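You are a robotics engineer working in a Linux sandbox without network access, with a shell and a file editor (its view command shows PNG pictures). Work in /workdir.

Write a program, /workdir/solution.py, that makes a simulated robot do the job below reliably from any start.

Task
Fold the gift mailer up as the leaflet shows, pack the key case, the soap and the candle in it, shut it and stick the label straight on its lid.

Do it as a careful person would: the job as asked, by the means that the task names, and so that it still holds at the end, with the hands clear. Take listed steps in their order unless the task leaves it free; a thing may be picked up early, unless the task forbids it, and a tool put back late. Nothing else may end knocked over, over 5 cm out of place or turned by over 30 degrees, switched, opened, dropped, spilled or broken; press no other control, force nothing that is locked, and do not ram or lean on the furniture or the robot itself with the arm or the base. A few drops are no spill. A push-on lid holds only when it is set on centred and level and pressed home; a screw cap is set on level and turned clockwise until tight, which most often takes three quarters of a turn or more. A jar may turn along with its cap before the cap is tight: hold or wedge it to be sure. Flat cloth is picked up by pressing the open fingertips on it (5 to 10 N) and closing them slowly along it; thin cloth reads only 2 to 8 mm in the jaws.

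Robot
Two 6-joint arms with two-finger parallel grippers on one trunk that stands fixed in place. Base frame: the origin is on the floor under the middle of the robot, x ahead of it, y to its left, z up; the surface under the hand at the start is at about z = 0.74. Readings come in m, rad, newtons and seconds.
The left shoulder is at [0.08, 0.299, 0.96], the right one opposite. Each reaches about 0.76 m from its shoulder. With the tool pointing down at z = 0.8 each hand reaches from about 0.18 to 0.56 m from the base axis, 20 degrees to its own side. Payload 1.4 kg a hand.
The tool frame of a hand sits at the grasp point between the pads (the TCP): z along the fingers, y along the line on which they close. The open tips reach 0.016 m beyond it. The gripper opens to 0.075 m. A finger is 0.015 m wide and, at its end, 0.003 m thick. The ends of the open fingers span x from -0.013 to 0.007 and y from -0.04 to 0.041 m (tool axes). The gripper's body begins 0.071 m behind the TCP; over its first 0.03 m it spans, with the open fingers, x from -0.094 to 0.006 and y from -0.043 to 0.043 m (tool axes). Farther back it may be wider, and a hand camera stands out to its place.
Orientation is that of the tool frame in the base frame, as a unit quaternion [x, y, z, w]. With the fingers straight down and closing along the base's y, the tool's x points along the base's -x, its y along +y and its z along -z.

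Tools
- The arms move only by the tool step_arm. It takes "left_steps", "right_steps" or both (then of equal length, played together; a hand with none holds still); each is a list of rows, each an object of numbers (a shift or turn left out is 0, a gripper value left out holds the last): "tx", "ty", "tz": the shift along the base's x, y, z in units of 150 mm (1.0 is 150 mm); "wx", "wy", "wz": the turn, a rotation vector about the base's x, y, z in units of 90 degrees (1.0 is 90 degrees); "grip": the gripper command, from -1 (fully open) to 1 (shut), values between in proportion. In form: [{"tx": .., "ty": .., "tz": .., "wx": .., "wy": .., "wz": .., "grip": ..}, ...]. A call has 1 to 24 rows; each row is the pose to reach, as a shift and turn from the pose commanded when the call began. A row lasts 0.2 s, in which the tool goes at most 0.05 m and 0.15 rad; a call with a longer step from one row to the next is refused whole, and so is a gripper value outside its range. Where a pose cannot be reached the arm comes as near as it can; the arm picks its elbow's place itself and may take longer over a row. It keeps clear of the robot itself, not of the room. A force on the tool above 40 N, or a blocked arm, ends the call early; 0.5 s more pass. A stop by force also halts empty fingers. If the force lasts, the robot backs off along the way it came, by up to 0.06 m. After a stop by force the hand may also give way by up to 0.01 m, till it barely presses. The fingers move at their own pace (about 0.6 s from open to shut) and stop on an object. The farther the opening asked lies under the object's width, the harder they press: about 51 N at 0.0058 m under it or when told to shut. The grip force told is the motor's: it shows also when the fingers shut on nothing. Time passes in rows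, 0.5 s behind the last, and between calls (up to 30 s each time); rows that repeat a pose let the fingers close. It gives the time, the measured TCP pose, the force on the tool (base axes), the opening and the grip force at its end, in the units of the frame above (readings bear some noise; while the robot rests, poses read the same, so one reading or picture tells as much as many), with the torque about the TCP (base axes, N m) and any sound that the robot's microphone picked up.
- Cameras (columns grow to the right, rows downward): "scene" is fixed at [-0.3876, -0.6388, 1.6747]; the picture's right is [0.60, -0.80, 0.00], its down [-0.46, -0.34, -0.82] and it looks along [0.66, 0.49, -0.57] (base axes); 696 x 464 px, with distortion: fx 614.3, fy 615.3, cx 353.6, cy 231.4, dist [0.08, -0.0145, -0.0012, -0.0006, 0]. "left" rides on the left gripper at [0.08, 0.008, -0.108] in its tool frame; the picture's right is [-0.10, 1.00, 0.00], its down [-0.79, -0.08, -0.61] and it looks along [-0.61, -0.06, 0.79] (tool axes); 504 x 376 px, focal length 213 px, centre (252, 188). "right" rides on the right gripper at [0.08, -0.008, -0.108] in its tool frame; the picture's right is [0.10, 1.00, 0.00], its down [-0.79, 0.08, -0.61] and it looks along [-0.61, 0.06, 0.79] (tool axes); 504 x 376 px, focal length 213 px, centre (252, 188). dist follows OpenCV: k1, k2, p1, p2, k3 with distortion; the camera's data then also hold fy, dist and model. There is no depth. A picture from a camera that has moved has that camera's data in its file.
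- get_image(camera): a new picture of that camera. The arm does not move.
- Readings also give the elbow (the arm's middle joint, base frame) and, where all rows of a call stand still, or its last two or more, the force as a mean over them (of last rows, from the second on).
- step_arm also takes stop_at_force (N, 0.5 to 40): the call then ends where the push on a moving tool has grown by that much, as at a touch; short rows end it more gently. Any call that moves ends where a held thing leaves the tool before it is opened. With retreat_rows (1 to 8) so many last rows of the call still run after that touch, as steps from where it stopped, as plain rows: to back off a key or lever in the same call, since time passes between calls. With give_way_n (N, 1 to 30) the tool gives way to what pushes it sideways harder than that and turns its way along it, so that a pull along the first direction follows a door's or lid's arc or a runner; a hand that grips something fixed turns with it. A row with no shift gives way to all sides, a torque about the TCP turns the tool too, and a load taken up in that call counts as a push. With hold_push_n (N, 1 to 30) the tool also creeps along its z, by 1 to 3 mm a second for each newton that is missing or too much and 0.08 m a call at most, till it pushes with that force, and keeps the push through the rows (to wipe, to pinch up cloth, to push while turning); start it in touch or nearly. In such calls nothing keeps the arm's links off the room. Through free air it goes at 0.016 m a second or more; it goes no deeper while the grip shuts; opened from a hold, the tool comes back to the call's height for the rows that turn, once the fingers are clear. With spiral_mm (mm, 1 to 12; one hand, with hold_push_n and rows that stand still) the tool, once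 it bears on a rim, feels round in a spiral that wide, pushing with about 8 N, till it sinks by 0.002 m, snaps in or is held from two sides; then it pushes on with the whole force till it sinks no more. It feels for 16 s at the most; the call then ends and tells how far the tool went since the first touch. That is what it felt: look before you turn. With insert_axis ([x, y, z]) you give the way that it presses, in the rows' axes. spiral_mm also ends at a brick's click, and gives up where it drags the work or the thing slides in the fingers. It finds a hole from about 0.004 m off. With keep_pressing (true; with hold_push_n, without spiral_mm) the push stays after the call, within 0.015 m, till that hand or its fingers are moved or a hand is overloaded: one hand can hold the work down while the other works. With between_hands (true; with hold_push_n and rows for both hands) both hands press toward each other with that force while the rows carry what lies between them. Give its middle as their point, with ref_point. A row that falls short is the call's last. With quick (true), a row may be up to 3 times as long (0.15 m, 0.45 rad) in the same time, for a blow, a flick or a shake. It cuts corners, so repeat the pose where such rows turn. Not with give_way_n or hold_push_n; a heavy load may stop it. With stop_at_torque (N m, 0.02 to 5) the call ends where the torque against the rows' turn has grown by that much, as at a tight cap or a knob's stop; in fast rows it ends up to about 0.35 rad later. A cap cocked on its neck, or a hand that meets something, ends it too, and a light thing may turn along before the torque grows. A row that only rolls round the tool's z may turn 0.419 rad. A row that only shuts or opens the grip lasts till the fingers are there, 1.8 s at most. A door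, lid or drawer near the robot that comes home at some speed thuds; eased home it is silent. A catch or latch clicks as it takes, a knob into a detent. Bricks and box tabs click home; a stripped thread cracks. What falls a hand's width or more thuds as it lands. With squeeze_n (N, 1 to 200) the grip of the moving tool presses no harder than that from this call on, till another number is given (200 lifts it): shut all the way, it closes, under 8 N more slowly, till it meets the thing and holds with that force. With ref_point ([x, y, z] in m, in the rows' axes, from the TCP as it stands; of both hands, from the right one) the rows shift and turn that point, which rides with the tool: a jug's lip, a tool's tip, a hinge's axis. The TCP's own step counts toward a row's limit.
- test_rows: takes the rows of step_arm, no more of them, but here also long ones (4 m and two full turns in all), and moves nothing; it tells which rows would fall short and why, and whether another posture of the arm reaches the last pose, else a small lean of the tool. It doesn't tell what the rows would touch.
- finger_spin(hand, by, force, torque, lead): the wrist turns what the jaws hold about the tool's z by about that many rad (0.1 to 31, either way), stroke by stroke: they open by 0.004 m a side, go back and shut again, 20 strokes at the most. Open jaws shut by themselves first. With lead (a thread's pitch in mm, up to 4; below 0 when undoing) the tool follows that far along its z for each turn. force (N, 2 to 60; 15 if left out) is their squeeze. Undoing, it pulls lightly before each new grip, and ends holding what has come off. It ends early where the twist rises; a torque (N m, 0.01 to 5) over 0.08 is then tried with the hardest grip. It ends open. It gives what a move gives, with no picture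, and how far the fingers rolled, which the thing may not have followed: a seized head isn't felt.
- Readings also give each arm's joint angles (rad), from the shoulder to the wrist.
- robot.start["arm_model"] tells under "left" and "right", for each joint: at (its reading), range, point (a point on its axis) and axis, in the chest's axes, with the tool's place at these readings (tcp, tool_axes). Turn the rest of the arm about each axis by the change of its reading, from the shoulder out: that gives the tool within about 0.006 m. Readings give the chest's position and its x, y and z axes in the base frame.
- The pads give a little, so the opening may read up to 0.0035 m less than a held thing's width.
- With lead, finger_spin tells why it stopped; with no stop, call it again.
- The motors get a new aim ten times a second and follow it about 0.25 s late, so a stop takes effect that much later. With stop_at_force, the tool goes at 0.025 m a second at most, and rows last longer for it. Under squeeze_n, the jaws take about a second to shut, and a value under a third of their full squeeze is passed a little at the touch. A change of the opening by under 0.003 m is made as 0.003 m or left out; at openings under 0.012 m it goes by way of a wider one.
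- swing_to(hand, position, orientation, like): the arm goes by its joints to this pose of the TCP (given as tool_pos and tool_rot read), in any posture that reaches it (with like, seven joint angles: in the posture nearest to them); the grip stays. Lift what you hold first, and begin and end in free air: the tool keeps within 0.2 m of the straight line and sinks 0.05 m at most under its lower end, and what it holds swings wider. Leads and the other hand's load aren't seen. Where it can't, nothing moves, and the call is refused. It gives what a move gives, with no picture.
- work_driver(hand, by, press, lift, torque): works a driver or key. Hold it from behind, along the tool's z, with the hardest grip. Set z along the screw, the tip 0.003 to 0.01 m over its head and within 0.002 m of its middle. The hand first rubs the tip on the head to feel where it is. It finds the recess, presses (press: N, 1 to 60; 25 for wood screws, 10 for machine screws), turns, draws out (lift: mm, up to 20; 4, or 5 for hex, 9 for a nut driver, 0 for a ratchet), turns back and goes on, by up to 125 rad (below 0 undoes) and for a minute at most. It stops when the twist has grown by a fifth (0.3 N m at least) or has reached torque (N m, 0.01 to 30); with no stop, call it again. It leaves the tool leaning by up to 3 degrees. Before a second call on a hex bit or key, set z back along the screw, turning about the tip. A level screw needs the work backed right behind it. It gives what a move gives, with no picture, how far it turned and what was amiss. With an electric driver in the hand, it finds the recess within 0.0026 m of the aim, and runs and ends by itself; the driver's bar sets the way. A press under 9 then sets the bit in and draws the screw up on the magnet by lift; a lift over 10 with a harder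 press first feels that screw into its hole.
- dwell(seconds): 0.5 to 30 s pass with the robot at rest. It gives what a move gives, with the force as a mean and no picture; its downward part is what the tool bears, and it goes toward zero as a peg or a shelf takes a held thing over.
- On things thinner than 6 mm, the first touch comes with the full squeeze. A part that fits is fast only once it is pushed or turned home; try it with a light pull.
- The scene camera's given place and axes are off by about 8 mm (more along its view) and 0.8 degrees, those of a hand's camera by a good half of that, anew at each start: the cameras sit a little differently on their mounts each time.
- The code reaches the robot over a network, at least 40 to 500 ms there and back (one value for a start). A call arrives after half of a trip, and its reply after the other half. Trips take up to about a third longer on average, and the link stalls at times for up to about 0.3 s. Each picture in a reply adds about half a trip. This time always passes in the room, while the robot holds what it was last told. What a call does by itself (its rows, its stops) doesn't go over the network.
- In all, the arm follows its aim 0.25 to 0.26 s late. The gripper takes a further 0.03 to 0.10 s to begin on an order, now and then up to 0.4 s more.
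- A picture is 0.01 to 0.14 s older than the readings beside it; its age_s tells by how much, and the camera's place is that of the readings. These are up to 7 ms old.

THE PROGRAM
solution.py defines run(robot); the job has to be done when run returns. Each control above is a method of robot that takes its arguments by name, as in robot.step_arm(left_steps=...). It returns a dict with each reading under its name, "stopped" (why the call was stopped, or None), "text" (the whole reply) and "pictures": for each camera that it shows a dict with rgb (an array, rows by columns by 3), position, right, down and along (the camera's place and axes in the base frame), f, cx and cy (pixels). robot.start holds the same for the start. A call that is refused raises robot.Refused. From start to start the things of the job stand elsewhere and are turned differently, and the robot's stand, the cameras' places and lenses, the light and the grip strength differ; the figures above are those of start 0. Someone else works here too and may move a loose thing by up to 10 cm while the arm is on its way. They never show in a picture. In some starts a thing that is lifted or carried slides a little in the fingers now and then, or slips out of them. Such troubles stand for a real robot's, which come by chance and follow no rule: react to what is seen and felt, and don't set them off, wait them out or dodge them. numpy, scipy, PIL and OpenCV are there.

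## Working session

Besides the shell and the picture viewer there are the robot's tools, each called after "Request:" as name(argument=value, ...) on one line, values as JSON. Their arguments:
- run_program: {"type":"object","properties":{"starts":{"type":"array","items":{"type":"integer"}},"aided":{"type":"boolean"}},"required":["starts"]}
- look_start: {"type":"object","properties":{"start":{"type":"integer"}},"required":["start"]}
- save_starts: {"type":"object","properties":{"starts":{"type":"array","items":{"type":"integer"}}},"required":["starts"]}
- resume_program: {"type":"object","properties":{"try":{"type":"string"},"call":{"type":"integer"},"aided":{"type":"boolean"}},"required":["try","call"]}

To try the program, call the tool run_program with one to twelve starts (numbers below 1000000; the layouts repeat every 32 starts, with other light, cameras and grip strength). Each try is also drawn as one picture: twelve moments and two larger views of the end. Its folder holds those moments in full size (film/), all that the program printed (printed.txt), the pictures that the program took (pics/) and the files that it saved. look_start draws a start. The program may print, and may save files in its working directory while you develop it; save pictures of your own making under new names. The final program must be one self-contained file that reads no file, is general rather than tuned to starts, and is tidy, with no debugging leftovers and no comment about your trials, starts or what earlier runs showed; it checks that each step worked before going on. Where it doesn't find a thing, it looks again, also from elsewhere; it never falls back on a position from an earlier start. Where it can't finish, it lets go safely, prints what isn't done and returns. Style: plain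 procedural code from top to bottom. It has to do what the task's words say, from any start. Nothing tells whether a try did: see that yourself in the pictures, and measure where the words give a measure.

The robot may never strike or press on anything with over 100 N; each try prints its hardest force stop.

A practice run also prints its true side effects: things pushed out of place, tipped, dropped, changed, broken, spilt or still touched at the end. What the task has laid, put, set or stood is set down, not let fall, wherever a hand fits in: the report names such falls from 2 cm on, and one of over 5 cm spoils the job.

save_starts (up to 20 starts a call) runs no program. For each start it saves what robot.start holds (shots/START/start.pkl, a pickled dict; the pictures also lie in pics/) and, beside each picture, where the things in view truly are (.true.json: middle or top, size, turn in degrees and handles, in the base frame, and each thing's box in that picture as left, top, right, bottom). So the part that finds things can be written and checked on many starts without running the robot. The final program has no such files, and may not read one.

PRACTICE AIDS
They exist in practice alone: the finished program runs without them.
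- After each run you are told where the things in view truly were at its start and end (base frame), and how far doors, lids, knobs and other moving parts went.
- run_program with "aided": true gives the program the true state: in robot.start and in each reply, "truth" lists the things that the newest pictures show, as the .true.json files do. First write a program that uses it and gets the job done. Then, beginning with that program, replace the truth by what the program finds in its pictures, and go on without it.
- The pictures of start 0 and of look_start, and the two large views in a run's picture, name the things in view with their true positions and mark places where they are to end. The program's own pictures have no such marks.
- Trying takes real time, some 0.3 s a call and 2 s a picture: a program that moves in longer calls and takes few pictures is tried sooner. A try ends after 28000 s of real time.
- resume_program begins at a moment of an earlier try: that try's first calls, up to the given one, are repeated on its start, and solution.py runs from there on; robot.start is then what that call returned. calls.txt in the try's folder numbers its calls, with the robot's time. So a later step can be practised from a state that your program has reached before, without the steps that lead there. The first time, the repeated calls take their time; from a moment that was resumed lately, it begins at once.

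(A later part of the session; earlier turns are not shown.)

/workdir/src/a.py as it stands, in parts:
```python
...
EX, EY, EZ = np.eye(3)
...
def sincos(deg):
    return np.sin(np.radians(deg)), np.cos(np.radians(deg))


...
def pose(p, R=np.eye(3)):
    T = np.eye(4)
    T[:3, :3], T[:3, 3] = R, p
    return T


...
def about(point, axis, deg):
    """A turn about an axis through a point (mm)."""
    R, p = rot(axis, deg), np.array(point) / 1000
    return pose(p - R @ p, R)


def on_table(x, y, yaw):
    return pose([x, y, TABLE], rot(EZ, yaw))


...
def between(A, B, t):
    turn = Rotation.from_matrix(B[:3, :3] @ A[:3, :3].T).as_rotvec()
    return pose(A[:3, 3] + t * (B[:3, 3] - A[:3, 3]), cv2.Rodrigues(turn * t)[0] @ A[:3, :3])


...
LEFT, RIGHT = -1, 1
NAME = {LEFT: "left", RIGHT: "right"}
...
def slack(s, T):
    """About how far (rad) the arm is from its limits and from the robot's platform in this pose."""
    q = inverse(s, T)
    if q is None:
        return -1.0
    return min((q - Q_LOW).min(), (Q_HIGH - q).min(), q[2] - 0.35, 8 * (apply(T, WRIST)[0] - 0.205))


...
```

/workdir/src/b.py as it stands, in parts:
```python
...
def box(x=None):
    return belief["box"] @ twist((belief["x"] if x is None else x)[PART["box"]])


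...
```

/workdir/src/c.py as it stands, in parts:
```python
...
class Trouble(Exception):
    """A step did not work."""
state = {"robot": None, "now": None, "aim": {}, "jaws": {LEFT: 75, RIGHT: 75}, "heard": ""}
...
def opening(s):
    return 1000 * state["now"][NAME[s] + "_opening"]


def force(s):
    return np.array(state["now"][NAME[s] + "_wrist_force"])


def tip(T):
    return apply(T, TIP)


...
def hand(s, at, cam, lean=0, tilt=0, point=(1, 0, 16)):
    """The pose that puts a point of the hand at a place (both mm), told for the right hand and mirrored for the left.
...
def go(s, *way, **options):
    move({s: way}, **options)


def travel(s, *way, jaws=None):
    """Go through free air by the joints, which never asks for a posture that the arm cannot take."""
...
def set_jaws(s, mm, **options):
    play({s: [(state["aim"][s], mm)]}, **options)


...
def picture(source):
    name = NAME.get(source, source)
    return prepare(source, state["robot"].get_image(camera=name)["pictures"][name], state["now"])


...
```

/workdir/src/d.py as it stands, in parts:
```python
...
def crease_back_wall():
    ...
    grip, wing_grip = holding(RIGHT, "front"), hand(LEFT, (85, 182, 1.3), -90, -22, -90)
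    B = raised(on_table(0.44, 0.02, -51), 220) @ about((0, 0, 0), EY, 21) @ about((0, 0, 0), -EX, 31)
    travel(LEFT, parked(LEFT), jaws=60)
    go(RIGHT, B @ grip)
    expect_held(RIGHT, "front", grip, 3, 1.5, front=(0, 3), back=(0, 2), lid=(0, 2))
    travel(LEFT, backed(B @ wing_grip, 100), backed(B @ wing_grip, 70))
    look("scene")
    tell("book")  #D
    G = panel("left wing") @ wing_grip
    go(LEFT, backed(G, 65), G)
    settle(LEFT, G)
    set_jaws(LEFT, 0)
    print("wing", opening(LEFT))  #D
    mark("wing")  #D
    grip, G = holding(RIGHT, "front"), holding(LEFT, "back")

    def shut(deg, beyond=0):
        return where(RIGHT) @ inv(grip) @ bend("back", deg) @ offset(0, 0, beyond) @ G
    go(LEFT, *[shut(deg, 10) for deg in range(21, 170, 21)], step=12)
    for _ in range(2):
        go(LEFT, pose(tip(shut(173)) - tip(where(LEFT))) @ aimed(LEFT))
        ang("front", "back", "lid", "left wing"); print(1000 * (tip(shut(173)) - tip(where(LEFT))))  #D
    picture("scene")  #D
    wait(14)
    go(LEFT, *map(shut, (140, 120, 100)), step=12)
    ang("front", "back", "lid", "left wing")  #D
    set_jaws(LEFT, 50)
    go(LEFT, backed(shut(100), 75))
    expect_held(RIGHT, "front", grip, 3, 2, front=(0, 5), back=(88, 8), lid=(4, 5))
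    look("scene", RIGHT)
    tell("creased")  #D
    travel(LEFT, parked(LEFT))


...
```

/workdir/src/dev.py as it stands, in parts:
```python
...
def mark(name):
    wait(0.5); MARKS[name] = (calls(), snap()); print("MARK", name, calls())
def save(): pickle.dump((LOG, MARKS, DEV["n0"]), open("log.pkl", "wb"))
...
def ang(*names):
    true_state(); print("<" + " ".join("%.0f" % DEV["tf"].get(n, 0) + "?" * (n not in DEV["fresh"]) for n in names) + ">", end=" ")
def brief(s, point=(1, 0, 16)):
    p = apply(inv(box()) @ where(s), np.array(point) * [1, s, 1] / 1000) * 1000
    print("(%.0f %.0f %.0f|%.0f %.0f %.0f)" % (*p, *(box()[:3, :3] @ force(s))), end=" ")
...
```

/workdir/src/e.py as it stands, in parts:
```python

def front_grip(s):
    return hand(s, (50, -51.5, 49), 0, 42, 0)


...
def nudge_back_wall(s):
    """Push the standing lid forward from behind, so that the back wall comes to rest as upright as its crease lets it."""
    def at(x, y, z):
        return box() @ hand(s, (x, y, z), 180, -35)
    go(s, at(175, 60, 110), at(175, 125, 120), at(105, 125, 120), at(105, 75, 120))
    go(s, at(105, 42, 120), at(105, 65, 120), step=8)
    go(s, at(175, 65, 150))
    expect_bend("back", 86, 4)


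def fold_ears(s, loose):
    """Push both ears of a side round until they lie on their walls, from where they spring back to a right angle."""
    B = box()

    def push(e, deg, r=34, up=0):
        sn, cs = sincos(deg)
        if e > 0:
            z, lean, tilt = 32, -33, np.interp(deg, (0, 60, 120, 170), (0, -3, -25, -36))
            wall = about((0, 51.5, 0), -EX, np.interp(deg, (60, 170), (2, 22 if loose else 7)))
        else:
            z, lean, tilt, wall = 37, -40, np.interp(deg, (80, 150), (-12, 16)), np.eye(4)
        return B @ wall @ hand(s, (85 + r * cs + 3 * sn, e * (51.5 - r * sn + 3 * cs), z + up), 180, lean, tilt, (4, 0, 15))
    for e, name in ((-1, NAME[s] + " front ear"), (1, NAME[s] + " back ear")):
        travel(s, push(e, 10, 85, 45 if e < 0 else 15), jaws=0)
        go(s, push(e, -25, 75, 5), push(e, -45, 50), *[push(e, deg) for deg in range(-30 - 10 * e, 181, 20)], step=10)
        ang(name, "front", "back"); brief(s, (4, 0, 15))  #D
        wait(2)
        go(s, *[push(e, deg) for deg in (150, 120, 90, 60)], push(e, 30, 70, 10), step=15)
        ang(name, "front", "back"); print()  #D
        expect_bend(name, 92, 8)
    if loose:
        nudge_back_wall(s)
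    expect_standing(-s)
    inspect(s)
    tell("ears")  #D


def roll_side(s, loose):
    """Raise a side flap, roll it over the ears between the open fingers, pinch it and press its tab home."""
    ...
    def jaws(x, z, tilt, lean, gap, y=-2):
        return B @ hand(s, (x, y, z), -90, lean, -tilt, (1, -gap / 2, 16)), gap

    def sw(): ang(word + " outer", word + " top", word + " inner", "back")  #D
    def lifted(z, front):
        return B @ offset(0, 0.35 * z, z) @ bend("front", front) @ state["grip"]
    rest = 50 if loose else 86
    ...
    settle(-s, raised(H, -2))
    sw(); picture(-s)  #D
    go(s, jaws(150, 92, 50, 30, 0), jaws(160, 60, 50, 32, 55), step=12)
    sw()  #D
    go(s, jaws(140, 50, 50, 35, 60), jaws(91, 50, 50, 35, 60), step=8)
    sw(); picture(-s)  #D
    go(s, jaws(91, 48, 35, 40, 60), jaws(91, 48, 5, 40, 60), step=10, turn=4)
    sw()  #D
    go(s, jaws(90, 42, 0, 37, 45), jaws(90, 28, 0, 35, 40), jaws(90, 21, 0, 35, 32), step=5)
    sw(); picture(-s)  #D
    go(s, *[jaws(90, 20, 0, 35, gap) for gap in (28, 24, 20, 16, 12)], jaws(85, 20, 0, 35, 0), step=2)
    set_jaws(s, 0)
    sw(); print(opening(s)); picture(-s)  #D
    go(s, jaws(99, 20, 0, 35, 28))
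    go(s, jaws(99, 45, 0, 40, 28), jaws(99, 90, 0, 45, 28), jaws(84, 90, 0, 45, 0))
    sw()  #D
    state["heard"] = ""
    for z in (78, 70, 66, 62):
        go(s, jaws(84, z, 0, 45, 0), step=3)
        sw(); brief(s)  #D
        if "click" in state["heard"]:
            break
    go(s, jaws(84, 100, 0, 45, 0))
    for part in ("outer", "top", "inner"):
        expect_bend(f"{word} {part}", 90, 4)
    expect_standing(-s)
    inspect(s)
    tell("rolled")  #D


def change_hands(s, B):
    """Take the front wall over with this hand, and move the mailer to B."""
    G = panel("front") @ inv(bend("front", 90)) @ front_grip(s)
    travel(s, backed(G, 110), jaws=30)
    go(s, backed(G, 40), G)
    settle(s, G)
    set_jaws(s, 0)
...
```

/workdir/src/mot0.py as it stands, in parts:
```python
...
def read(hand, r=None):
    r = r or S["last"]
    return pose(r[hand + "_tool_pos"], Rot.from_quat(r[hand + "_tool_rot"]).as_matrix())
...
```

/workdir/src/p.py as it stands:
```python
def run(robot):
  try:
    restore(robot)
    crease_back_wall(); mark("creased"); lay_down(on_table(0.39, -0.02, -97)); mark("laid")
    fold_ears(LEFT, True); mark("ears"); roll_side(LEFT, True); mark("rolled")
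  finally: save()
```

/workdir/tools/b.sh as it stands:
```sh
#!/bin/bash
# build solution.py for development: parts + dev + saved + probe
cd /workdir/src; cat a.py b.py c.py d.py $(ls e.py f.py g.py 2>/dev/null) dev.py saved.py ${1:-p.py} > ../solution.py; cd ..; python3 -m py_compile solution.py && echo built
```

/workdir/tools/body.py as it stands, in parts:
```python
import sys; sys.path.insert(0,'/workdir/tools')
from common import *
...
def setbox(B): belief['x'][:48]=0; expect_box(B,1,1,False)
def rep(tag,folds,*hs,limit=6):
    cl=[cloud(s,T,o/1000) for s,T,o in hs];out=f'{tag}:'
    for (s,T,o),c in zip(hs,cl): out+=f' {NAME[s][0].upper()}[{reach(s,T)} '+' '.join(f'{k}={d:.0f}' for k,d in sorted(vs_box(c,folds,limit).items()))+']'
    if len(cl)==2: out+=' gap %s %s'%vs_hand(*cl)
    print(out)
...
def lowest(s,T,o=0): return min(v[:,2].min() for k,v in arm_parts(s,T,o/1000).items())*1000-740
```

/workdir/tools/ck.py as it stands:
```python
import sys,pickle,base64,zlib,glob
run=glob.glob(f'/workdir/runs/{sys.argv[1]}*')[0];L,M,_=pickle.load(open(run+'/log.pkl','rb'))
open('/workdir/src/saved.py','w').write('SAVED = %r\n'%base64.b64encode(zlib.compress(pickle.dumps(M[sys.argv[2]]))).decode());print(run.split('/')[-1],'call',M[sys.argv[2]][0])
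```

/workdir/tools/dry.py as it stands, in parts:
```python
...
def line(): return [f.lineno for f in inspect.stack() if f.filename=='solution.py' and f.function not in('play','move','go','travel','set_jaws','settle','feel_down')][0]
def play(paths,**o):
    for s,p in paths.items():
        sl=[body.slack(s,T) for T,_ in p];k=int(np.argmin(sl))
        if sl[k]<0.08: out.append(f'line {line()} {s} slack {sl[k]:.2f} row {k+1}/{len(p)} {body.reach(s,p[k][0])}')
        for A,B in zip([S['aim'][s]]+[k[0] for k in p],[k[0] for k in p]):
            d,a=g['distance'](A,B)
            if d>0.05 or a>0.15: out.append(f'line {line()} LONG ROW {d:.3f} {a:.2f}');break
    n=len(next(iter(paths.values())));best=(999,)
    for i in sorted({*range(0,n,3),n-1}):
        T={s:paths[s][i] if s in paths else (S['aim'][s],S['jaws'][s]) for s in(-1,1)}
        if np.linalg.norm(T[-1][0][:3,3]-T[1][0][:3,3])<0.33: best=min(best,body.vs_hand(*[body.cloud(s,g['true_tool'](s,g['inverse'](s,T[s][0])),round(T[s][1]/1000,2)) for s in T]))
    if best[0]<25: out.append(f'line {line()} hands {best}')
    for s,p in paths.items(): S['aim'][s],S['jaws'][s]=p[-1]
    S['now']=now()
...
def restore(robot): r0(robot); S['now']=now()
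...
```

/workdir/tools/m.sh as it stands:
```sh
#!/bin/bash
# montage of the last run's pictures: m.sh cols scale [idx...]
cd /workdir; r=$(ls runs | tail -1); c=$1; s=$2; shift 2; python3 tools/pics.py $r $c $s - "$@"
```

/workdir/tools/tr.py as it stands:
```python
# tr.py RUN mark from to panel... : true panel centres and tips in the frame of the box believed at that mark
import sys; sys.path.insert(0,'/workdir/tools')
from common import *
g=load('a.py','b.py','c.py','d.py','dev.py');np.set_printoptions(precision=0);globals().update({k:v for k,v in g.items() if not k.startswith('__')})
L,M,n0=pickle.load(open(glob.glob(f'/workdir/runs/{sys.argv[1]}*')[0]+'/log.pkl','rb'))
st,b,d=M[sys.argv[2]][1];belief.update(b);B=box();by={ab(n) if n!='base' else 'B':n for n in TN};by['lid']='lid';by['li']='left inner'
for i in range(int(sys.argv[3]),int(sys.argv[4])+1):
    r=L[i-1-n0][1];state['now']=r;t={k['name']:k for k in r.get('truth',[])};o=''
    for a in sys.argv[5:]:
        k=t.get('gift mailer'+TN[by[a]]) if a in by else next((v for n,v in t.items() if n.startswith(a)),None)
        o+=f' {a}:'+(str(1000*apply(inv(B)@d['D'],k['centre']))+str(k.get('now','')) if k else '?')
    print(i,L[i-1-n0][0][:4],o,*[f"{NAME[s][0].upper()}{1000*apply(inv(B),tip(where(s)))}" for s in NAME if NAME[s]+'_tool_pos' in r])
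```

```bash
cd /workdir; cat > tmp/t.py <<'E'
import sys; sys.path.insert(0,'/workdir/tools')
from body import *
s=-1;B=on_table(.39,-.02,-97);setbox(B);H=(-s,B@hand(-s,(50,-51.5,49),0,42,0),2)
def push(deg,lean,T,z,r=34):
    sn,cs=sincos(deg);wall=about((0,51.5,0),-EX,np.interp(deg,(60,170),(2,22)))
    return B@wall@hand(s,(85+r*cs+3*sn,51.5-r*sn+3*cs,z),180,lean,np.interp(deg,*T),(4,0,15))
for T,lean,z in ((((0,100,170),(-28,-40,-45)),-36,34),(((0,100,170),(-28,-36,-42)),-42,38)):
  for a,b in ((-40,80),(0,105),(20,100),(40,95),(60,93),(80,90),(100,85),(130,78),(170,70)):
    P=push(a,lean,T,z);rep(f'{a} {lowest(s,P):.0f} {slack(s,P):.2f}',{'front':90,'back':b,'lid':8,'left wing':5,'left front ear':92,'left back ear':a},(s,P,0),H,limit=14)
E
python3 tmp/t.py | sed 's/R\[.*\]//; s/left //g; s/[a-z]*[+-]\/back ear=[0-9]*//g'
```

```text
-40 16 0.42: L[   rail/inner=13  ]  gap 999 
0 16 0.45: L[    ]  gap 999 
20 15 0.45: L[    ]  gap 999 
40 14 0.43: L[   rail/inner=12 rail/table=14  ]  gap 999 
60 13 0.40: L[   rail/inner=10 rail/wing=12 rail/table=13  ]  gap 999 
80 16 0.37: L[   rail/inner=13 rail/wing=13  ]  gap 999 
100 18 0.34: L[    ]  gap 999 
130 21 0.29: L[   rail/wing=14  ]  gap 77 camera/f-
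170 19 0.26: L[ f+/back=3  f-/back=1  rail/wing=0 tip+/back=2  tip-/back=0 ]  gap 69 camera/f-
-40 8 0.45: L[   rail/inner=5 rail/table=8  ]  gap 999 
0 9 0.48: L[   rail/inner=11 rail/table=9  ]  gap 999 
20 8 0.48: L[  f+/inner=13  rail/inner=10 rail/table=8  ]  gap 999 
40 8 0.46: L[  f+/inner=13  rail/inner=6 rail/table=8  ]  gap 999 
60 7 0.44: L[  f+/inner=13  rail/inner=5 rail/table=7  ]  gap 999 
80 10 0.40: L[   rail/inner=8 rail/wing=8 rail/table=10  ]  gap 999 
100 14 0.36: L[   rail/inner=11 rail/wing=11 rail/table=14  ]  gap 999 
130 16 0.31: L[   rail/inner=13 rail/wing=7  ]  gap 999 
170 13 0.28: L[ f+/back=1  f-/back=0  f-/wing=12 rail/inner=11 rail/wing=0 rail/table=13 tip+/back=1  tip-/back=0 ]  gap 999 
```

```bash
cd /workdir; python3 - <<'E'
s=open('src/d.py').read()
s=s.replace('shut(173)','shut(160)').replace('range(21, 170, 21)], step=12)','range(22, 160, 22)], step=12)')
s=s.replace('back=(88, 8), lid=(4, 5))','back=(82, 8), lid=(8, 4), left_wing=(3, 3),\n                left_back_ear=(-8, 6), right_back_ear=(-6, 5))')
open('src/d.py','w').write(s)
s=open('src/e.py').read()
s=s.replace("32, -33, np.interp(deg, (0, 60, 120, 170), (0, -3, -25, -36))","35, -35, np.interp(deg, (0, 100, 170), (-28, -40, -45))")
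s=s.replace('''        go(s, push(e, -25, 75, 5), push(e, -45, 50), *[push(e, deg) for deg in range(-30 - 10 * e, 181, 20)], step=10)
''','''        go(s, push(e, -25, 75, 5), push(e, -45, 50), *[push(e, deg) for deg in range(-30 - 10 * e, 41, 20)], step=10)
        ang(name, "front", "back"); picture(-s) #D
        go(s, *[push(e, deg) for deg in range(60, 101, 20)], step=10)
        ang(name, "front", "back"); picture(-s) #D
        go(s, *[push(e, deg) for deg in range(120, 181, 20)], step=10)
''')
open('src/e.py','w').write(s)
E
tools/b.sh; python3 tools/dry.py
```

```text
built
dry done
```

Request:
resume_program(try="038_start9", call=43, aided=true)

```text
start 9: the program ran to its end; ended at 232 s after 82 calls; force stops 0; side effects: gift box front is still touched; picture: runs/041_start9/film.png
truly, at the start (base frame, m): gift mailer middle [0.353, 0.012, 0.741], turned -91.0 degrees; key case middle [0.653, 0.314, 0.748], turned 112.0 degrees; gift mailer inside top [0.357, 0.012, 0.743], turned -91.0 degrees; soap middle [0.425, 0.365, 0.748], turned 13.0 degrees; candle middle [0.485, 0.252, 0.749], turned -59.0 degrees; label middle [0.29, -0.354, 0.815], turned -105.0 degrees; label feeder middle [0.327, -0.364, 0.777], turned -105.0 degrees; gift mailer left inner wall middle [0.359, 0.21, 0.741], turned to -0.0 degrees (shut 90.0, open 0.0); gift mailer left wall top middle [0.358, 0.173, 0.741], turned to -0.0 degrees (shut 90.0, open 0.0); gift mailer left outer wall middle [0.357, 0.135, 0.741], turned to -0.0 degrees (shut 90.0, open 0.0); gift mailer left front ear middle [0.272, 0.122, 0.741], turned to -0.0 degrees (shut 90.0, open 0.0); gift mailer left back ear middle [0.441, 0.118, 0.741], turned to 0.0 degrees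 (shut 90.0, open 0.0); gift mailer front wall middle [0.268, 0.014, 0.741], turned to 0.0 degrees (shut 90.0, open 0.0); gift mailer left lid wing middle [0.526, 0.11, 0.741], turned to 0.0 degrees (shut 90.0, open 0.0); gift mailer back wall middle [0.44, 0.01, 0.741], turned to -0.0 degrees (shut 90.0, open 0.0); gift mailer right inner wall middle [0.348, -0.186, 0.741], turned to -0.0 degrees (shut 90.0, open 0.0)
truly, at the end (base frame, m): gift mailer middle [0.392, -0.012, 0.741], turned -96.0 degrees; key case middle [0.653, 0.314, 0.748], turned 112.0 degrees; gift mailer inside top [0.396, -0.013, 0.743], turned -96.0 degrees; soap middle [0.425, 0.365, 0.748], turned 13.0 degrees; candle middle [0.485, 0.252, 0.749], turned -59.0 degrees; label middle [0.29, -0.354, 0.815], turned -105.0 degrees; gift mailer right front ear middle [0.328, -0.113, 0.774], turned to 1.2 degrees (shut 90.0, open 0.0); gift mailer front wall middle [0.34, -0.006, 0.776], turned to 88.1 degrees (shut 90.0, open 0.0); gift mailer right outer wall middle [0.378, -0.134, 0.742], turned to 0.5 degrees (shut 90.0, open 0.0); gift mailer right back ear middle [0.441, -0.126, 0.773], turned to -9.8 degrees (shut 90.0, open 0.0); gift mailer right wall top middle [0.374, -0.172, 0.742], turned to 0.1 degrees (shut 90.0, open 0.0); gift mailer back wall middle [0.45, -0.019, 0.776], turned to 79.1 degrees (shut 90.0, open 0.0); gift mailer right lid wing middle [0.451, -0.122, 0.858], turned to 1.1 degrees (shut 90.0, open 0.0); gift mailer left front ear middle [0.372, 0.076, 0.775], turned to 89.9 degrees (shut 90.0, open 0.0); gift mailer lid middle [0.463, -0.02, 0.859], turned to 2.8 degrees (shut 90.0, open 0.0); gift mailer right inner wall middle [0.37, -0.209, 0.742], turned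 to 0.1 degrees (shut 90.0, open 0.0)
truly, parts that move: gift mailer left inner wall turns from 90 (shut) to 0 (open) degrees: -0 at the start, -1.6 to 12 on the way, -0.6 at the end; gift mailer left wall top turns from 90 (shut) to 0 (open) degrees: -0 at the start, -1.6 to 55.6 on the way, 30.7 at the end; gift mailer left outer wall turns from 90 (shut) to 0 (open) degrees: -0 at the start, -1.8 to 2.8 on the way, 0.1 at the end; gift mailer left front ear turns from 90 (shut) to 0 (open) degrees: -0 at the start, -0 to 172 on the way, 89.9 at the end; gift mailer left back ear turns from 90 (shut) to 0 (open) degrees: 0 at the start, -28 to 11.1 on the way, 1.6 at the end; gift mailer front wall turns from 90 (shut) to 0 (open) degrees: 0 at the start, -1.9 to 89.8 on the way, 88.1 at the end; gift mailer left lid wing turns from 90 (shut) to 0 (open) degrees: 0 at the start, -8.4 to 6.9 on the way, 1.4 at the end; gift mailer back wall turns from 90 (shut) to 0 (open) degrees: -0 at the start, -0 to 104.6 on the way, 79.1 at the end
book [-2 -2 -2|1 -0 -0] 
wing 2.0
MARK wing 52
<5 96? 16 6> [-9.8 -5.7 -7.3]
<4 96? 17 7> [-4.2 -3.6 -3.3]
<-2 98 4 1> creased [-3 -1 -3|0 0 -0] lbe=-14
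MARK creased 65
laid [-0 -4 1|0 0 0] fr=87 ba=74 rbe=-10 li=4
MARK laid 75
<23 87 74?> <91 87 74?> <172 87 74> (-53 -44 35|0 -3 -2) <97 87 74?> 
<11 88 74?> <10 88 74?> <8 90 104> (-63 77 38|14 -3 5) <1 89 105?> 
ears [-0 -4 0|1 0 0] lfe=97/92 fr=89 ba=89 rbe=-10 li=3
MARK ears 98
<3 56 12 79?> <0 31 -1 79?> <0 31 -1 79> <0 31 -1? 79> <0 31 -1 79> <0 31 -1 79> 2.0
<0 31 -1? 79?> <0 31 -1? 79> (-85 -2 78|-1 -0 1) <0 31 -1 79> (-85 -4 70|0 -0 1) <0 31 -1 79> (-84 -3 67|-0 1 1) <0 31 -1 79> (-85 -2 62|0 0 1) NOFIT 123
NOFIT 124
rolled [2 -2 0|0 0 -0] lfe=90 fr=88 ba=79/89 rbe=-10 li=3
MARK rolled 125
```

```bash
cd /workdir; python3 tools/tr.py 041 laid 84 93 lbe ba lw lid lo| cut -c1-190; grep -n "get_image" runs/041*/calls.txt | tail -14 | awk '{printf "%s ", $1}'; tools/m.sh 3 1 6 7 8 9 10 11
```

```text
84 step  lbe:[-106.   62.   31.]-9.8 ba:? lw:[-101.   78.  115.]1.4 lid:? lo:[-121.   -2.    1.]0.3 L[-172.   42.   48.] R[ 52. -54.  47.]
85 step  lbe:[-107.   33.   32.]11.1 ba:? lw:[-102.    8.  113.]1.4 lid:? lo:[-122.   -4.    1.]-1.5 L[-119.   43.   36.] R[ 52. -55.  47.]
86 get_  lbe:[-107.   33.   32.]11.1 ba:? lw:[-102.    8.  113.]1.4 lid:? lo:[-122.   -4.    1.]-1.5
87 step  lbe:[-104.   33.   32.]9.5 ba:? lw:[-99.   6. 112.]1.3 lid:[  3.   4. 113.]0.3 lo:[-120.   -3.    1.]-1.8 L[-99.  46.  39.] R[ 53. -56.  47.]
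88 get_  lbe:[-104.   33.   32.]9.5 ba:? lw:[-99.   6. 112.]1.3 lid:[  3.   4. 113.]0.3 lo:[-120.   -3.    1.]-1.8
89 step  lbe:[-86.  56.  32.]8.2 ba:[21. 45. 35.]104.5 lw:[-84.  38. 115.]-7.2 lid:? lo:[-106.   19.    1.]-0.1 L[-65.  78.  36.] R[ 58. -54.  46.]
90 dwel  lbe:[-85.  57.  32.]5.7 ba:[22. 45. 35.]104.6 lw:[-83.  38. 115.]-8.4 lid:? lo:[-106.   19.    0.]-0.0 L[-65.  79.  36.] R[ 58. -54.  46.]
91 step  lbe:[-106.   40.   34.]1.3 ba:? lw:[-102.   39.  119.]-1.1 lid:? lo:[-121.  -12.    1.]-0.6 L[-149.   24.   43.] R[ 53. -60.  46.]
92 step  lbe:[-106.   42.   34.]1.3 ba:[ 2. 42. 36.]88.4 lw:[-101.   43.  119.]-1.1 lid:[  1.  43. 121.]2.3 lo:? L[-104.   74.  119.] R[ 53. -59.  46.]
93 step  lbe:[-106.   42.   34.]1.3 ba:[ 2. 42. 36.]88.6 lw:[-101.   42.  119.]1.5 lid:[  1.  42. 121.]2.8 lo:? L[-105.   65.  122.] R[ 53. -59.  46.]
74:74 78:78 80:80 86:86 88:88 96:96 97:97 101:101 105:105 108:108 111:111 114:114 123:123 124:124 19 pictures
```

View /workdir/tmp/m.png

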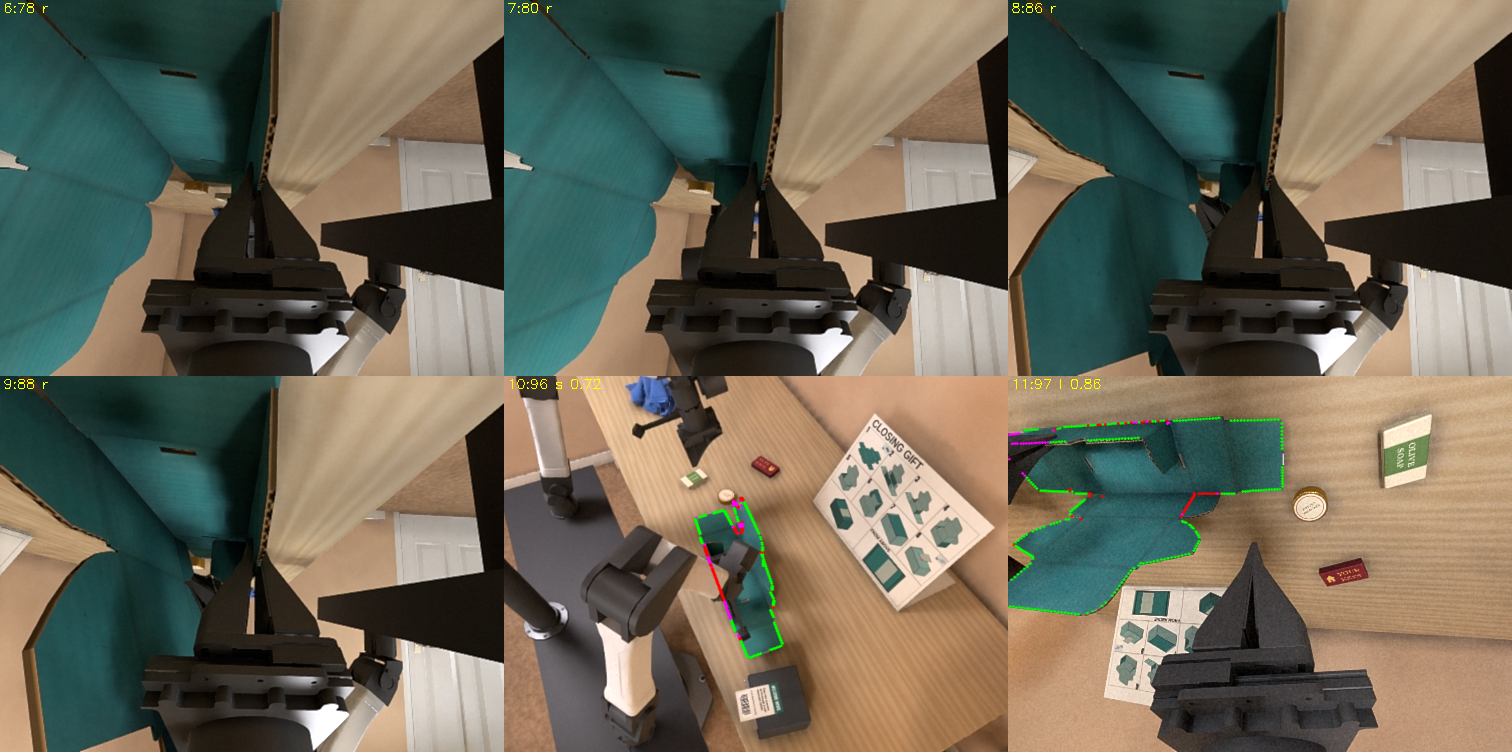

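```bash
cd /workdir; cat > tmp/t.py <<'E'
import sys; sys.path.insert(0,'/workdir/tools')
from body import *
for s,B in ((-1,on_table(.39,-.02,-97)),(1,on_table(.39,.1,-82))):
  setbox(B);H=(-s,B@hand(-s,(50,-51.5,49),0,42,0),2);w=NAME[s]
  def push(deg,r=35):
    sn,cs=sincos(deg);wall=about((0,51.5,0),-EX,np.interp(deg,(60,170),(2,22)))
    at=(85+r*cs+3*sn,51.5-r*sn+3*cs,np.interp(deg,(20,80),(15,35)))
    return B@wall@between(hand(s,at,-90,-8,-48,(4,0,15)),hand(s,at,180,-35,np.interp(deg,(100,170),(-40,-45)),(4,0,15)),np.clip((deg-20)/80,0,1))
  for a,b in ((-40,74),(-20,86),(0,86),(20,90),(40,95),(60,93),(80,90),(100,85),(130,78),(170,70)):
    P=push(a);rep(f'{a} {lowest(s,P):.0f} {slack(s,P):.2f}',{'front':90,'back':b,'lid':6,w+' wing':4,w+' front ear':92,w+' back ear':a},(s,P,0),H,limit=14)
E
python3 tmp/t.py | sed 's/[LR]\[ f+\/front=0[^]]*\]//; s/left //g; s/right //g'
```

```text
-40 10 0.08: L[straight0.43  f+/back ear=0 f-/back ear=0 tip+/back ear=0 tip-/back ear=0]  gap 999 
-20 11 0.29: L[ f+/back ear=0 f-/back ear=0 tip+/back ear=0 tip-/back ear=0]  gap 999 
0 11 0.38: L[ f+/back ear=0 f-/back ear=0 tip+/back ear=0 tip+/outer=10 tip-/back ear=0 tip-/outer=12]  gap 999 
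20 12 0.45: L[ f+/back ear=4 f-/back ear=3 tip+/back ear=0 tip+/outer=9 tip-/back ear=0 tip-/outer=11]  gap 999 
40 15 0.65: L[ f+/back ear=6 f-/back ear=6 tip+/back ear=0 tip-/back ear=0]  gap 999 
60 14 0.68: L[ f+/back ear=5 f-/back ear=5 rail/wing=9 rail/table=14 tip+/back ear=0 tip-/back ear=0]  gap 999 
80 17 0.75: L[ f+/back ear=6 f-/back ear=5 rail/wing=10 tip+/back ear=0 tip-/back ear=0]  gap 999 
100 21 0.33: L[ f+/back ear=6 f+/front ear=13 f-/back ear=6 tip+/back ear=0 tip-/back ear=0]  gap 999 
130 25 0.29: L[ f+/back ear=8 f-/back ear=6 tip+/back ear=0 tip-/back ear=0]  gap 74 camera/f+
170 22 0.26: L[ f+/back=3 f+/back ear=2 f-/back=1 f-/back ear=0 rail/wing=0 tip+/back=2 tip+/back ear=0 tip-/back=0 tip-/back ear=0]  gap 66 camera/f-
-40 10 -1.00: R[UNREACH f+/back ear=0 f-/back ear=0 tip+/back ear=0 tip-/back ear=0]  gap 999 
-20 11 -1.00: R[UNREACH f+/back ear=0 f-/back ear=0 tip+/back ear=0 tip-/back ear=0]  gap 999 
0 11 0.28: R[ f+/back ear=0 f-/back ear=0 tip+/back ear=0 tip+/outer=12 tip-/back ear=0 tip-/outer=10]  gap 999 
20 12 0.48: R[ f+/back ear=3 f-/back ear=4 tip+/back ear=0 tip+/outer=11 tip-/back ear=0 tip-/outer=9]  gap 999 
40 15 0.67: R[ f+/back ear=6 f-/back ear=6 tip+/back ear=0 tip-/back ear=0]  gap 999 
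60 14 0.76: R[ f+/back ear=5 f-/back ear=5 rail/wing=9 tip+/back ear=0 tip-/back ear=0]  gap 999 
80 17 0.55: R[ f+/back ear=5 f-/back ear=6 rail/wing=9 tip+/back ear=0 tip-/back ear=0]  gap 999 
100 21 0.16: R[ f+/back ear=6 f-/back ear=6 f-/front ear=13 tip+/back ear=0 tip-/back ear=0]  gap 999 
130 25 0.13: R[ f+/back ear=6 f-/back ear=8 tip+/back ear=0 tip-/back ear=0]  gap 74 camera/f-
170 22 0.10: R[J6:0.10  f+/back=1 f+/back ear=0 f-/back=3 f-/back ear=2 rail/wing=0 tip+/back=0 tip+/back ear=0 tip-/back=2 tip-/back ear=0]  gap 66 camera/f+
```

```bash
cd /workdir; cat > tmp/t.py <<'E'
import sys; sys.path.insert(0,'/workdir/tools')
from body import *
for s,B in ((1,on_table(.37,.12,-90)),):
  setbox(B);H=(-s,B@hand(-s,(50,-51.5,49),0,42,0),2);w=NAME[s]
  def push(e,deg,r=35):
    sn,cs=sincos(deg);wall=about((0,51.5,0),-EX,np.interp(deg,(60,170),(2,22)))
    at=(85+r*cs+3*sn,e*(51.5-r*sn+3*cs),np.interp(deg,(20,80),(15,35)) if e>0 else 37)
    if e<0: return B@hand(s,at,-160,np.interp(deg,(80,150),(-36,-42)),np.interp(deg,(80,150),(-26,2)),(4,0,15))
    return B@wall@between(hand(s,at,-90,-4,-50,(4,0,15)),hand(s,at,-160,-22,np.interp(deg,(100,170),(-48,-53)),(4,0,15)),np.clip((deg-20)/80,0,1))
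  for a,b in ((-40,74),(-20,86),(0,86),(20,90),(40,95),(60,93),(80,90),(100,85),(130,78),(170,70)):
    P=push(1,a);rep(f'{a} {lowest(s,P):.0f} {slack(s,P):.2f}',{'front':90,'back':b,'lid':6,w+' wing':4,w+' front ear':92,w+' back ear':a},(s,P,0),H,limit=14)
  for a in (-20,0,45,90,120,150,170):
    P=push(-1,a);rep(f'{a} {lowest(s,P):.0f} {slack(s,P):.2f}',{'front':90,'back':80,'lid':6,w+' wing':4,w+' front ear':a},(s,P,0),H,limit=14)
E
python3 tmp/t.py | sed 's/[LR]\[ f+\/front=0[^]]*\]//; s/left //g; s/right //g'
```

```text
-40 11 0.69: R[ f+/back ear=0 f-/back ear=0 tip+/back ear=0 tip-/back ear=0]  gap 999 
-20 11 0.69: R[ f+/back ear=0 f-/back ear=0 tip+/back ear=0 tip-/back ear=0]  gap 999 
0 12 0.69: R[ f+/back ear=0 f-/back ear=0 tip+/back ear=0 tip+/outer=12 tip-/back ear=0 tip-/outer=10]  gap 999 
20 12 0.70: R[ f+/back ear=3 f-/back ear=3 tip+/back ear=0 tip+/outer=11 tip-/back ear=0 tip-/outer=9]  gap 999 
40 19 0.77: R[ f+/back ear=5 f-/back ear=6 rail/wing=13 tip+/back ear=0 tip-/back ear=1]  gap 999 
60 25 0.86: R[ f+/back ear=5 f-/back ear=6 rail/wing=9 tip+/back ear=0 tip-/back ear=0]  gap 999 
80 28 0.54: R[ f+/back ear=5 f-/back ear=6 rail/wing=7 tip+/back ear=0 tip-/back ear=0]  gap 999 
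100 30 0.25: R[ f+/back ear=5 f-/back ear=7 rail/wing=13 tip+/back ear=0 tip-/back ear=0]  gap 999 
130 30 0.21: R[ f+/back ear=6 f-/back ear=9 rail/wing=6 tip+/back ear=0 tip-/back ear=0]  gap 78 camera/f+
170 24 0.18: R[ f+/back=0 f+/back ear=0 f+/wing=12 f-/back=0 f-/back ear=0 rail/wing=0 tip+/back=0 tip+/back ear=0 tip-/back=0 tip-/back ear=0]  gap 70 camera/f+
-20 19 0.28: R[ f+/front ear=0 f-/front ear=0 tip+/front ear=0 tip-/front ear=0]  gap 999 
0 19 0.31: R[ f+/front ear=0 f-/front ear=0 tip+/front ear=0 tip-/front ear=0]  gap 999 
45 19 0.33: R[ f+/front ear=5 f-/front ear=8 tip+/front ear=0 tip-/front ear=1]  gap 999 
90 21 0.29: R[ f+/front ear=6 f-/front ear=7 tip+/front ear=0 tip-/front ear=0]  gap 999 
120 18 0.24: R[ f+/front ear=6 f-/front ear=6 tip+/front ear=0 tip-/front ear=0]  gap 999 
150 14 0.19: R[ f+/front ear=6 f+/inner=12 f+/outer=11 f+/top=11 f-/front ear=4 f-/inner=11 f-/outer=12 f-/top=11 j5/wing=4 rail/back ear=14 tip+/front ear=0 tip-/front ear=0]  gap 999 
170 14 0.15: R[ f+/front=10 f+/front ear=5 f+/inner=14 f+/outer=11 f+/top=11 f-/front=5 f-/front ear=1 f-/inner=13 f-/outer=11 f-/top=11 j5/wing=0 tip+/front=7 tip+/front ear=1 tip-/front=5 tip-/front ear=0]  gap 999 
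```

```bash
cd /workdir; python3 - <<'E'
s=open('src/e.py').read()
a=s.index('    def push(e, deg');b=s.index('        ang(name, "front", "back"); picture(-s) #D')
s=s[:a]+'''    def push(e, deg, r=35, up=0):
        sn, cs = sincos(deg)
        x, y, edge = 85 + r * cs + 3 * sn, e * (51.5 - r * sn + 3 * cs), (4, 0, 15)
        if e < 0:
            return B @ hand(s, (x, y, 37 + up), -160, *(np.interp(deg, (80, 150), v) for v in ((-36, -41), (-26, 7))), edge)
        # The back wall gives way: start low on its ear, and follow the wall as it leans back.
        at = x, y, np.interp(deg, (20, 80), (15, 35)) + up
        first, last = hand(s, at, -90, -4, -50, edge), hand(s, at, -160, -22, np.interp(deg, (100, 170), (-48, -53)), edge)
        wall = about((0, 51.5, 0), -EX, np.interp(deg, (60, 170), (2, 22 if loose else 7)))
        return B @ wall @ between(first, last, np.clip((deg - 20) / 80, 0, 1))
    for e, name in ((-1, NAME[s] + " front ear"), (1, NAME[s] + " back ear")):
        travel(s, push(e, 5, 85, 45 if e < 0 else 25), jaws=0)
        go(s, push(e, -20, 72, 5), push(e, -32, 48), *[push(e, deg) for deg in range(-20, 41, 20)], step=10)
'''+s[b:]
s=s.replace("*[push(e, deg) for deg in (150, 120, 90, 60)], push(e, 30, 70, 10), step=15)","*[push(e, deg) for deg in (150, 120, 100)], push(e, 100, 35) if 0 else offset_in(B, push(e, 100), 60 * s, 0, 15), step=15)")
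s=s.replace("push(e, 100, 35) if 0 else offset_in(B, push(e, 100), 60 * s, 0, 15)","shifted(push(e, 100), 70 * s, 0, 15)")
s=s.replace('''def front_grip(s):''','''def shifted(T, x, y, z):
    """A pose moved by so many mm along the mailer's axes."""
    return pose(box()[:3, :3] @ (x, y, z) / 1000) @ T


def front_grip(s):''')
s=s.replace("hand(s, (x, y, z), 180, -35)","hand(s, (x, y, z), -160, -33, -12)")
s=s.replace("0.35 * z","0.45 * z")
open('src/e.py','w').write(s)
E
sed -i 's/on_table(0.39, -0.02, -97)/on_table(0.385, -0.02, -93)/' src/p.py; tools/b.sh; python3 tools/dry.py
```

```text
built
dry done
```

```bash
cd /workdir; cat > src/p.py <<'E'
def run(robot):
  try:
    restore(robot)
    fold_ears(LEFT, True); mark("ears"); roll_side(LEFT, True); mark("rolled")
    change_hands(LEFT, on_table(0.375, 0.04, -87)); mark("changed")
    fold_ears(RIGHT, False); mark("ears2"); roll_side(RIGHT, False); mark("rolled2")
  finally: save()
E
python3 tools/ck.py 041 laid; tools/b.sh; python3 tools/dry.py
```

```text
041_start9 call 75
built
line 863 -1 slack 0.01 row 8/13 J4:0.01 straight0.43     | go(s, at(175, 60, 110), at(175, 125, 120), at(105, 125, 120), at(105, 75, 120))
dry done
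```

```bash
cd /workdir; sed -i 's/-160, -33, -12)/-160, -33, -20)/; s/at(175, 125, 120), at(105, 125, 120), at(105, 75, 120)/at(175, 116, 125), at(108, 116, 125), at(108, 75, 125)/; s/at(105, 42, 120), at(105, 65, 120)/at(108, 45, 125), at(108, 68, 125)/' src/e.py; tools/b.sh; python3 tools/dry.py
```

```text
built
dry done
```

Request:
resume_program(try="041_start9", call=75, aided=true)

```text
start 9: the program ran to its end; ended at 331 s after 111 calls; force stops 0; side effects: none; picture: runs/042_start9/film.png
truly, at the start (base frame, m): gift mailer middle [0.353, 0.012, 0.741], turned -91.0 degrees; key case middle [0.653, 0.314, 0.748], turned 112.0 degrees; gift mailer inside top [0.357, 0.012, 0.743], turned -91.0 degrees; soap middle [0.425, 0.365, 0.748], turned 13.0 degrees; candle middle [0.485, 0.252, 0.749], turned -59.0 degrees; label middle [0.29, -0.354, 0.815], turned -105.0 degrees; label feeder middle [0.327, -0.364, 0.777], turned -105.0 degrees; gift mailer left inner wall middle [0.359, 0.21, 0.741], turned to -0.0 degrees (shut 90.0, open 0.0); gift mailer left wall top middle [0.358, 0.173, 0.741], turned to -0.0 degrees (shut 90.0, open 0.0); gift mailer left outer wall middle [0.357, 0.135, 0.741], turned to -0.0 degrees (shut 90.0, open 0.0); gift mailer left front ear middle [0.272, 0.122, 0.741], turned to -0.0 degrees (shut 90.0, open 0.0); gift mailer left back ear middle [0.441, 0.118, 0.741], turned to 0.0 degrees (shut 90.0, open 0.0); gift mailer front wall middle [0.268, 0.014, 0.741], turned to 0.0 degrees (shut 90.0, open 0.0); gift mailer left lid wing middle [0.526, 0.11, 0.741], turned to 0.0 degrees (shut 90.0, open 0.0); gift mailer back wall middle [0.44, 0.01, 0.741], turned to -0.0 degrees (shut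 90.0, open 0.0); gift mailer right inner wall middle [0.348, -0.186, 0.741], turned to -0.0 degrees (shut 90.0, open 0.0)
truly, at the end (base frame, m): gift mailer middle [0.407, 0.114, 0.742], turned -116.0 degrees; key case middle [0.653, 0.314, 0.748], turned 112.0 degrees; gift mailer inside top [0.41, 0.112, 0.743], turned -116.0 degrees; soap middle [0.425, 0.365, 0.748], turned 13.0 degrees; label middle [0.29, -0.354, 0.815], turned -105.0 degrees; gift mailer front wall middle [0.34, 0.146, 0.767], turned to 48.7 degrees (shut 90.0, open 0.0); gift mailer right front ear middle [0.294, 0.049, 0.766], turned to -1.3 degrees (shut 90.0, open 0.0); gift mailer left front ear middle [0.392, 0.212, 0.781], turned to 97.2 degrees (shut 90.0, open 0.0); gift mailer right outer wall middle [0.353, 0.003, 0.741], turned to -0.0 degrees (shut 90.0, open 0.0); gift mailer right lid wing middle [0.409, -0.001, 0.86], turned to 1.2 degrees (shut 90.0, open 0.0); gift mailer back wall middle [0.454, 0.091, 0.776], turned to 87.7 degrees (shut 90.0, open 0.0); gift mailer right wall top middle [0.337, -0.031, 0.741], turned to 0.0 degrees (shut 90.0, open 0.0); gift mailer right back ear middle [0.407, -0.006, 0.775], turned to 1.9 degrees (shut 90.0, open 0.0); gift mailer left outer wall middle [0.455, 0.214, 0.768], turned to 48.5 degrees (shut 90.0, open 0.0); gift mailer left back ear middle [0.471, 0.176, 0.775], turned to 92.0 degrees (shut 90.0, open 0.0); gift mailer left inner wall middle [0.454, 0.21, 0.82], turned to 60.2 degrees (shut 90.0, open 0.0)
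truly, parts that move: gift mailer left inner wall turns from 90 (shut) to 0 (open) degrees: -0 at the start, -1.6 to 111 on the way, 60.2 at the end; gift mailer left wall top turns from 90 (shut) to 0 (open) degrees: -0 at the start, -1.6 to 75.5 on the way, 35.1 at the end; gift mailer left outer wall turns from 90 (shut) to 0 (open) degrees: -0 at the start, -1.3 to 92.4 on the way, 48.5 at the end; gift mailer left front ear turns from 90 (shut) to 0 (open) degrees: -0 at the start, -0 to 172 on the way, 97.2 at the end; gift mailer left back ear turns from 90 (shut) to 0 (open) degrees: 0 at the start, -28 to 163.9 on the way, 92 at the end; gift mailer front wall turns from 90 (shut) to 0 (open) degrees: 0 at the start, -1.9 to 87.5 on the way, 48.7 at the end; gift mailer left lid wing turns from 90 (shut) to 0 (open) degrees: 0 at the start, 0 to 6.9 on the way, 0.5 at the end; gift mailer back wall turns from 90 (shut) to 0 (open) degrees: -0 at the start, -0 to 97.6 on the way, 87.7 at the end
<27 87 74?> <93 87 74?> <172 87 74> (-51 -44 35|0 -4 -2) <98 87 74?> 
<37 88 74?> <91 88 88> <163 87 56> (-50 58 34|2 5 4) <92 87 56?> 
ears [-1 -4 0|-0 0 0] lfe=98/92 fr=87 ba=89 rbe=-10 li=5
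MARK ears 98
<30 10 9 79> <67 6 6 79?> <92 39 11 79> <91 76 32 79> <89 70 86 79> <90 69 111 80> 8.6
<54 40 62 80?> <54 45 69 80?> (-84 -1 78|0 0 2) <55 46 70 80?> (-83 5 76|0 -0 5) <57 45 70 80?> (-81 8 76|1 0 4) <59 45 70 80?> (-80 13 75|0 0 7) NOFIT 123
rolled [22 2 -1|0 0 2] lfe=89 fr=84/87 ba=80/89 rbe=-10 li=4
MARK rolled 125
front 2.3
NOFIT 136
NOFIT 137
slid [35 21 0|0 0 -5] lfe=98/92 li=61/90 lo=50/90 lt=35/90 fr=52/87 ba=86/89 lbe=92 li=4
MARK changed 138
<-1 40 86?> <-1 40 85> STOP 144 stopped in row 8 (left hand): the held thing left the tool; 
<-1 40 85> (53 -45 34|-0 -0 0) <-1 40 85?> 
<-9 40 85> <6 42 91> <2 46 91> (49 53 37|-0 2 2) <2 47 89> 
NOFIT 157
NOFIT 158
ears [24 39 0|0 -0 -40] lfe=97/92 li=60/90 lo=49/90 rfe=-1/92 fr=47/87 ba=89 lbe=92 li=4
MARK ears2 159
<0 0 0 88> <-0 0 0 91> <-0 0 -0 88> <-0 0 -0 88> <-0 0 -0 88> <-0 0 -0 88> 0.0
<-0 0 -0 88> <-0 0 -0 88> (84 -2 79|-1 1 1) <-0 0 -0 88> (84 -2 71|-2 1 1) <-0 0 -0 88> (84 -2 66|-1 1 0) <-0 0 -0 88> (84 -1 62|-1 0 1) NOFIT 184
NOFIT 185
rolled [-2 52 0|0 0 -32] lfe=97/92 li=60/90 lo=48/90 rfe=-1/92 ro=-0/90 rt=0/90 fr=49/87 ba=88 lbe=92 rbe=2/92
MARK rolled2 186
```

```bash
cd /workdir; python3 - <<'E'
s=open('src/e.py').read()
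a=s.index('    go(s, jaws(90, 42, 0, 37, 45)');b=s.index('    for part in ("outer", "top", "inner"):')
s=s[:a]+'''    state["heard"] = ""
    go(s, jaws(90, 42, 0, 42, 45, 5), jaws(90, 32, 0, 44, 40, 15), jaws(90, 28, 0, 45, 32, 22), step=5)
    sw(); picture(-s)  #D
    go(s, *[jaws(90, 27, 0, 45, gap, 22) for gap in (28, 24, 20, 16, 13)], step=2)
    sw(); print(opening(s)); picture(-s)  #D
    for z in (21, 17, 13, 9, 5):
        go(s, jaws(91, z, 0, 45, 13, 22), step=2)
        sw(); brief(s); print()  #D
        if "click" in state["heard"] or force(s)[2] > 14:
            break
    picture(-s)  #D
    go(s, jaws(85, z, 0, 45, 0, 22), step=2)
    set_jaws(s, 0)
    sw(); brief(s); print(opening(s)); picture(-s)  #D
    go(s, jaws(99, 30, 0, 45, 28, 22))
    go(s, jaws(99, 90, 0, 45, 28, 0))
    sw()  #D
    if "click" not in state["heard"]:
        raise Trouble("no click")
'''+s[b:]
s=s.replace('''    set_jaws(s, 0)
    print("front", opening(s))  #D''','''    set_jaws(s, 0)
    print("front", opening(s))  #D''')
open('src/e.py','w').write(s)
s=open('src/d.py').read()
s=s.replace('shut(160)','shut(163, 10)').replace('for _ in range(2):\n        go(LEFT, pose(tip(shut','for _ in range(3):\n        go(LEFT, pose(tip(shut').replace('left_back_ear=(-8, 6), right_back_ear=(-6, 5)','left_back_ear=(-15, 8), right_back_ear=(-12, 8)')
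open('src/d.py','w').write(s)
E
grep -n "picture(-s) #D" src/e.py; sed -i '/ang(name, "front", "back"); picture(-s) #D/d' src/e.py; python3 - <<'E'
s=open('/workdir/src/e.py').read()
s=s.replace('''*[push(e, deg) for deg in range(-20, 41, 20)], step=10)
        go(s, *[push(e, deg) for deg in range(60, 101, 20)], step=10)
        go(s, *[push(e, deg) for deg in range(120, 181, 20)], step=10)
''','''*[push(e, deg) for deg in range(-20, 181, 20)], step=10)
''')
open('/workdir/src/e.py','w').write(s)
E
tools/b.sh; sed -i "s/def play(paths,\*\*o):/def play(paths,**o):\n    S['heard']+='click'/" tools/dry.py; python3 tools/dry.py
```

```text
49:        ang(name, "front", "back"); picture(-s) #D
51:        ang(name, "front", "back"); picture(-s) #D
built
dry done
```

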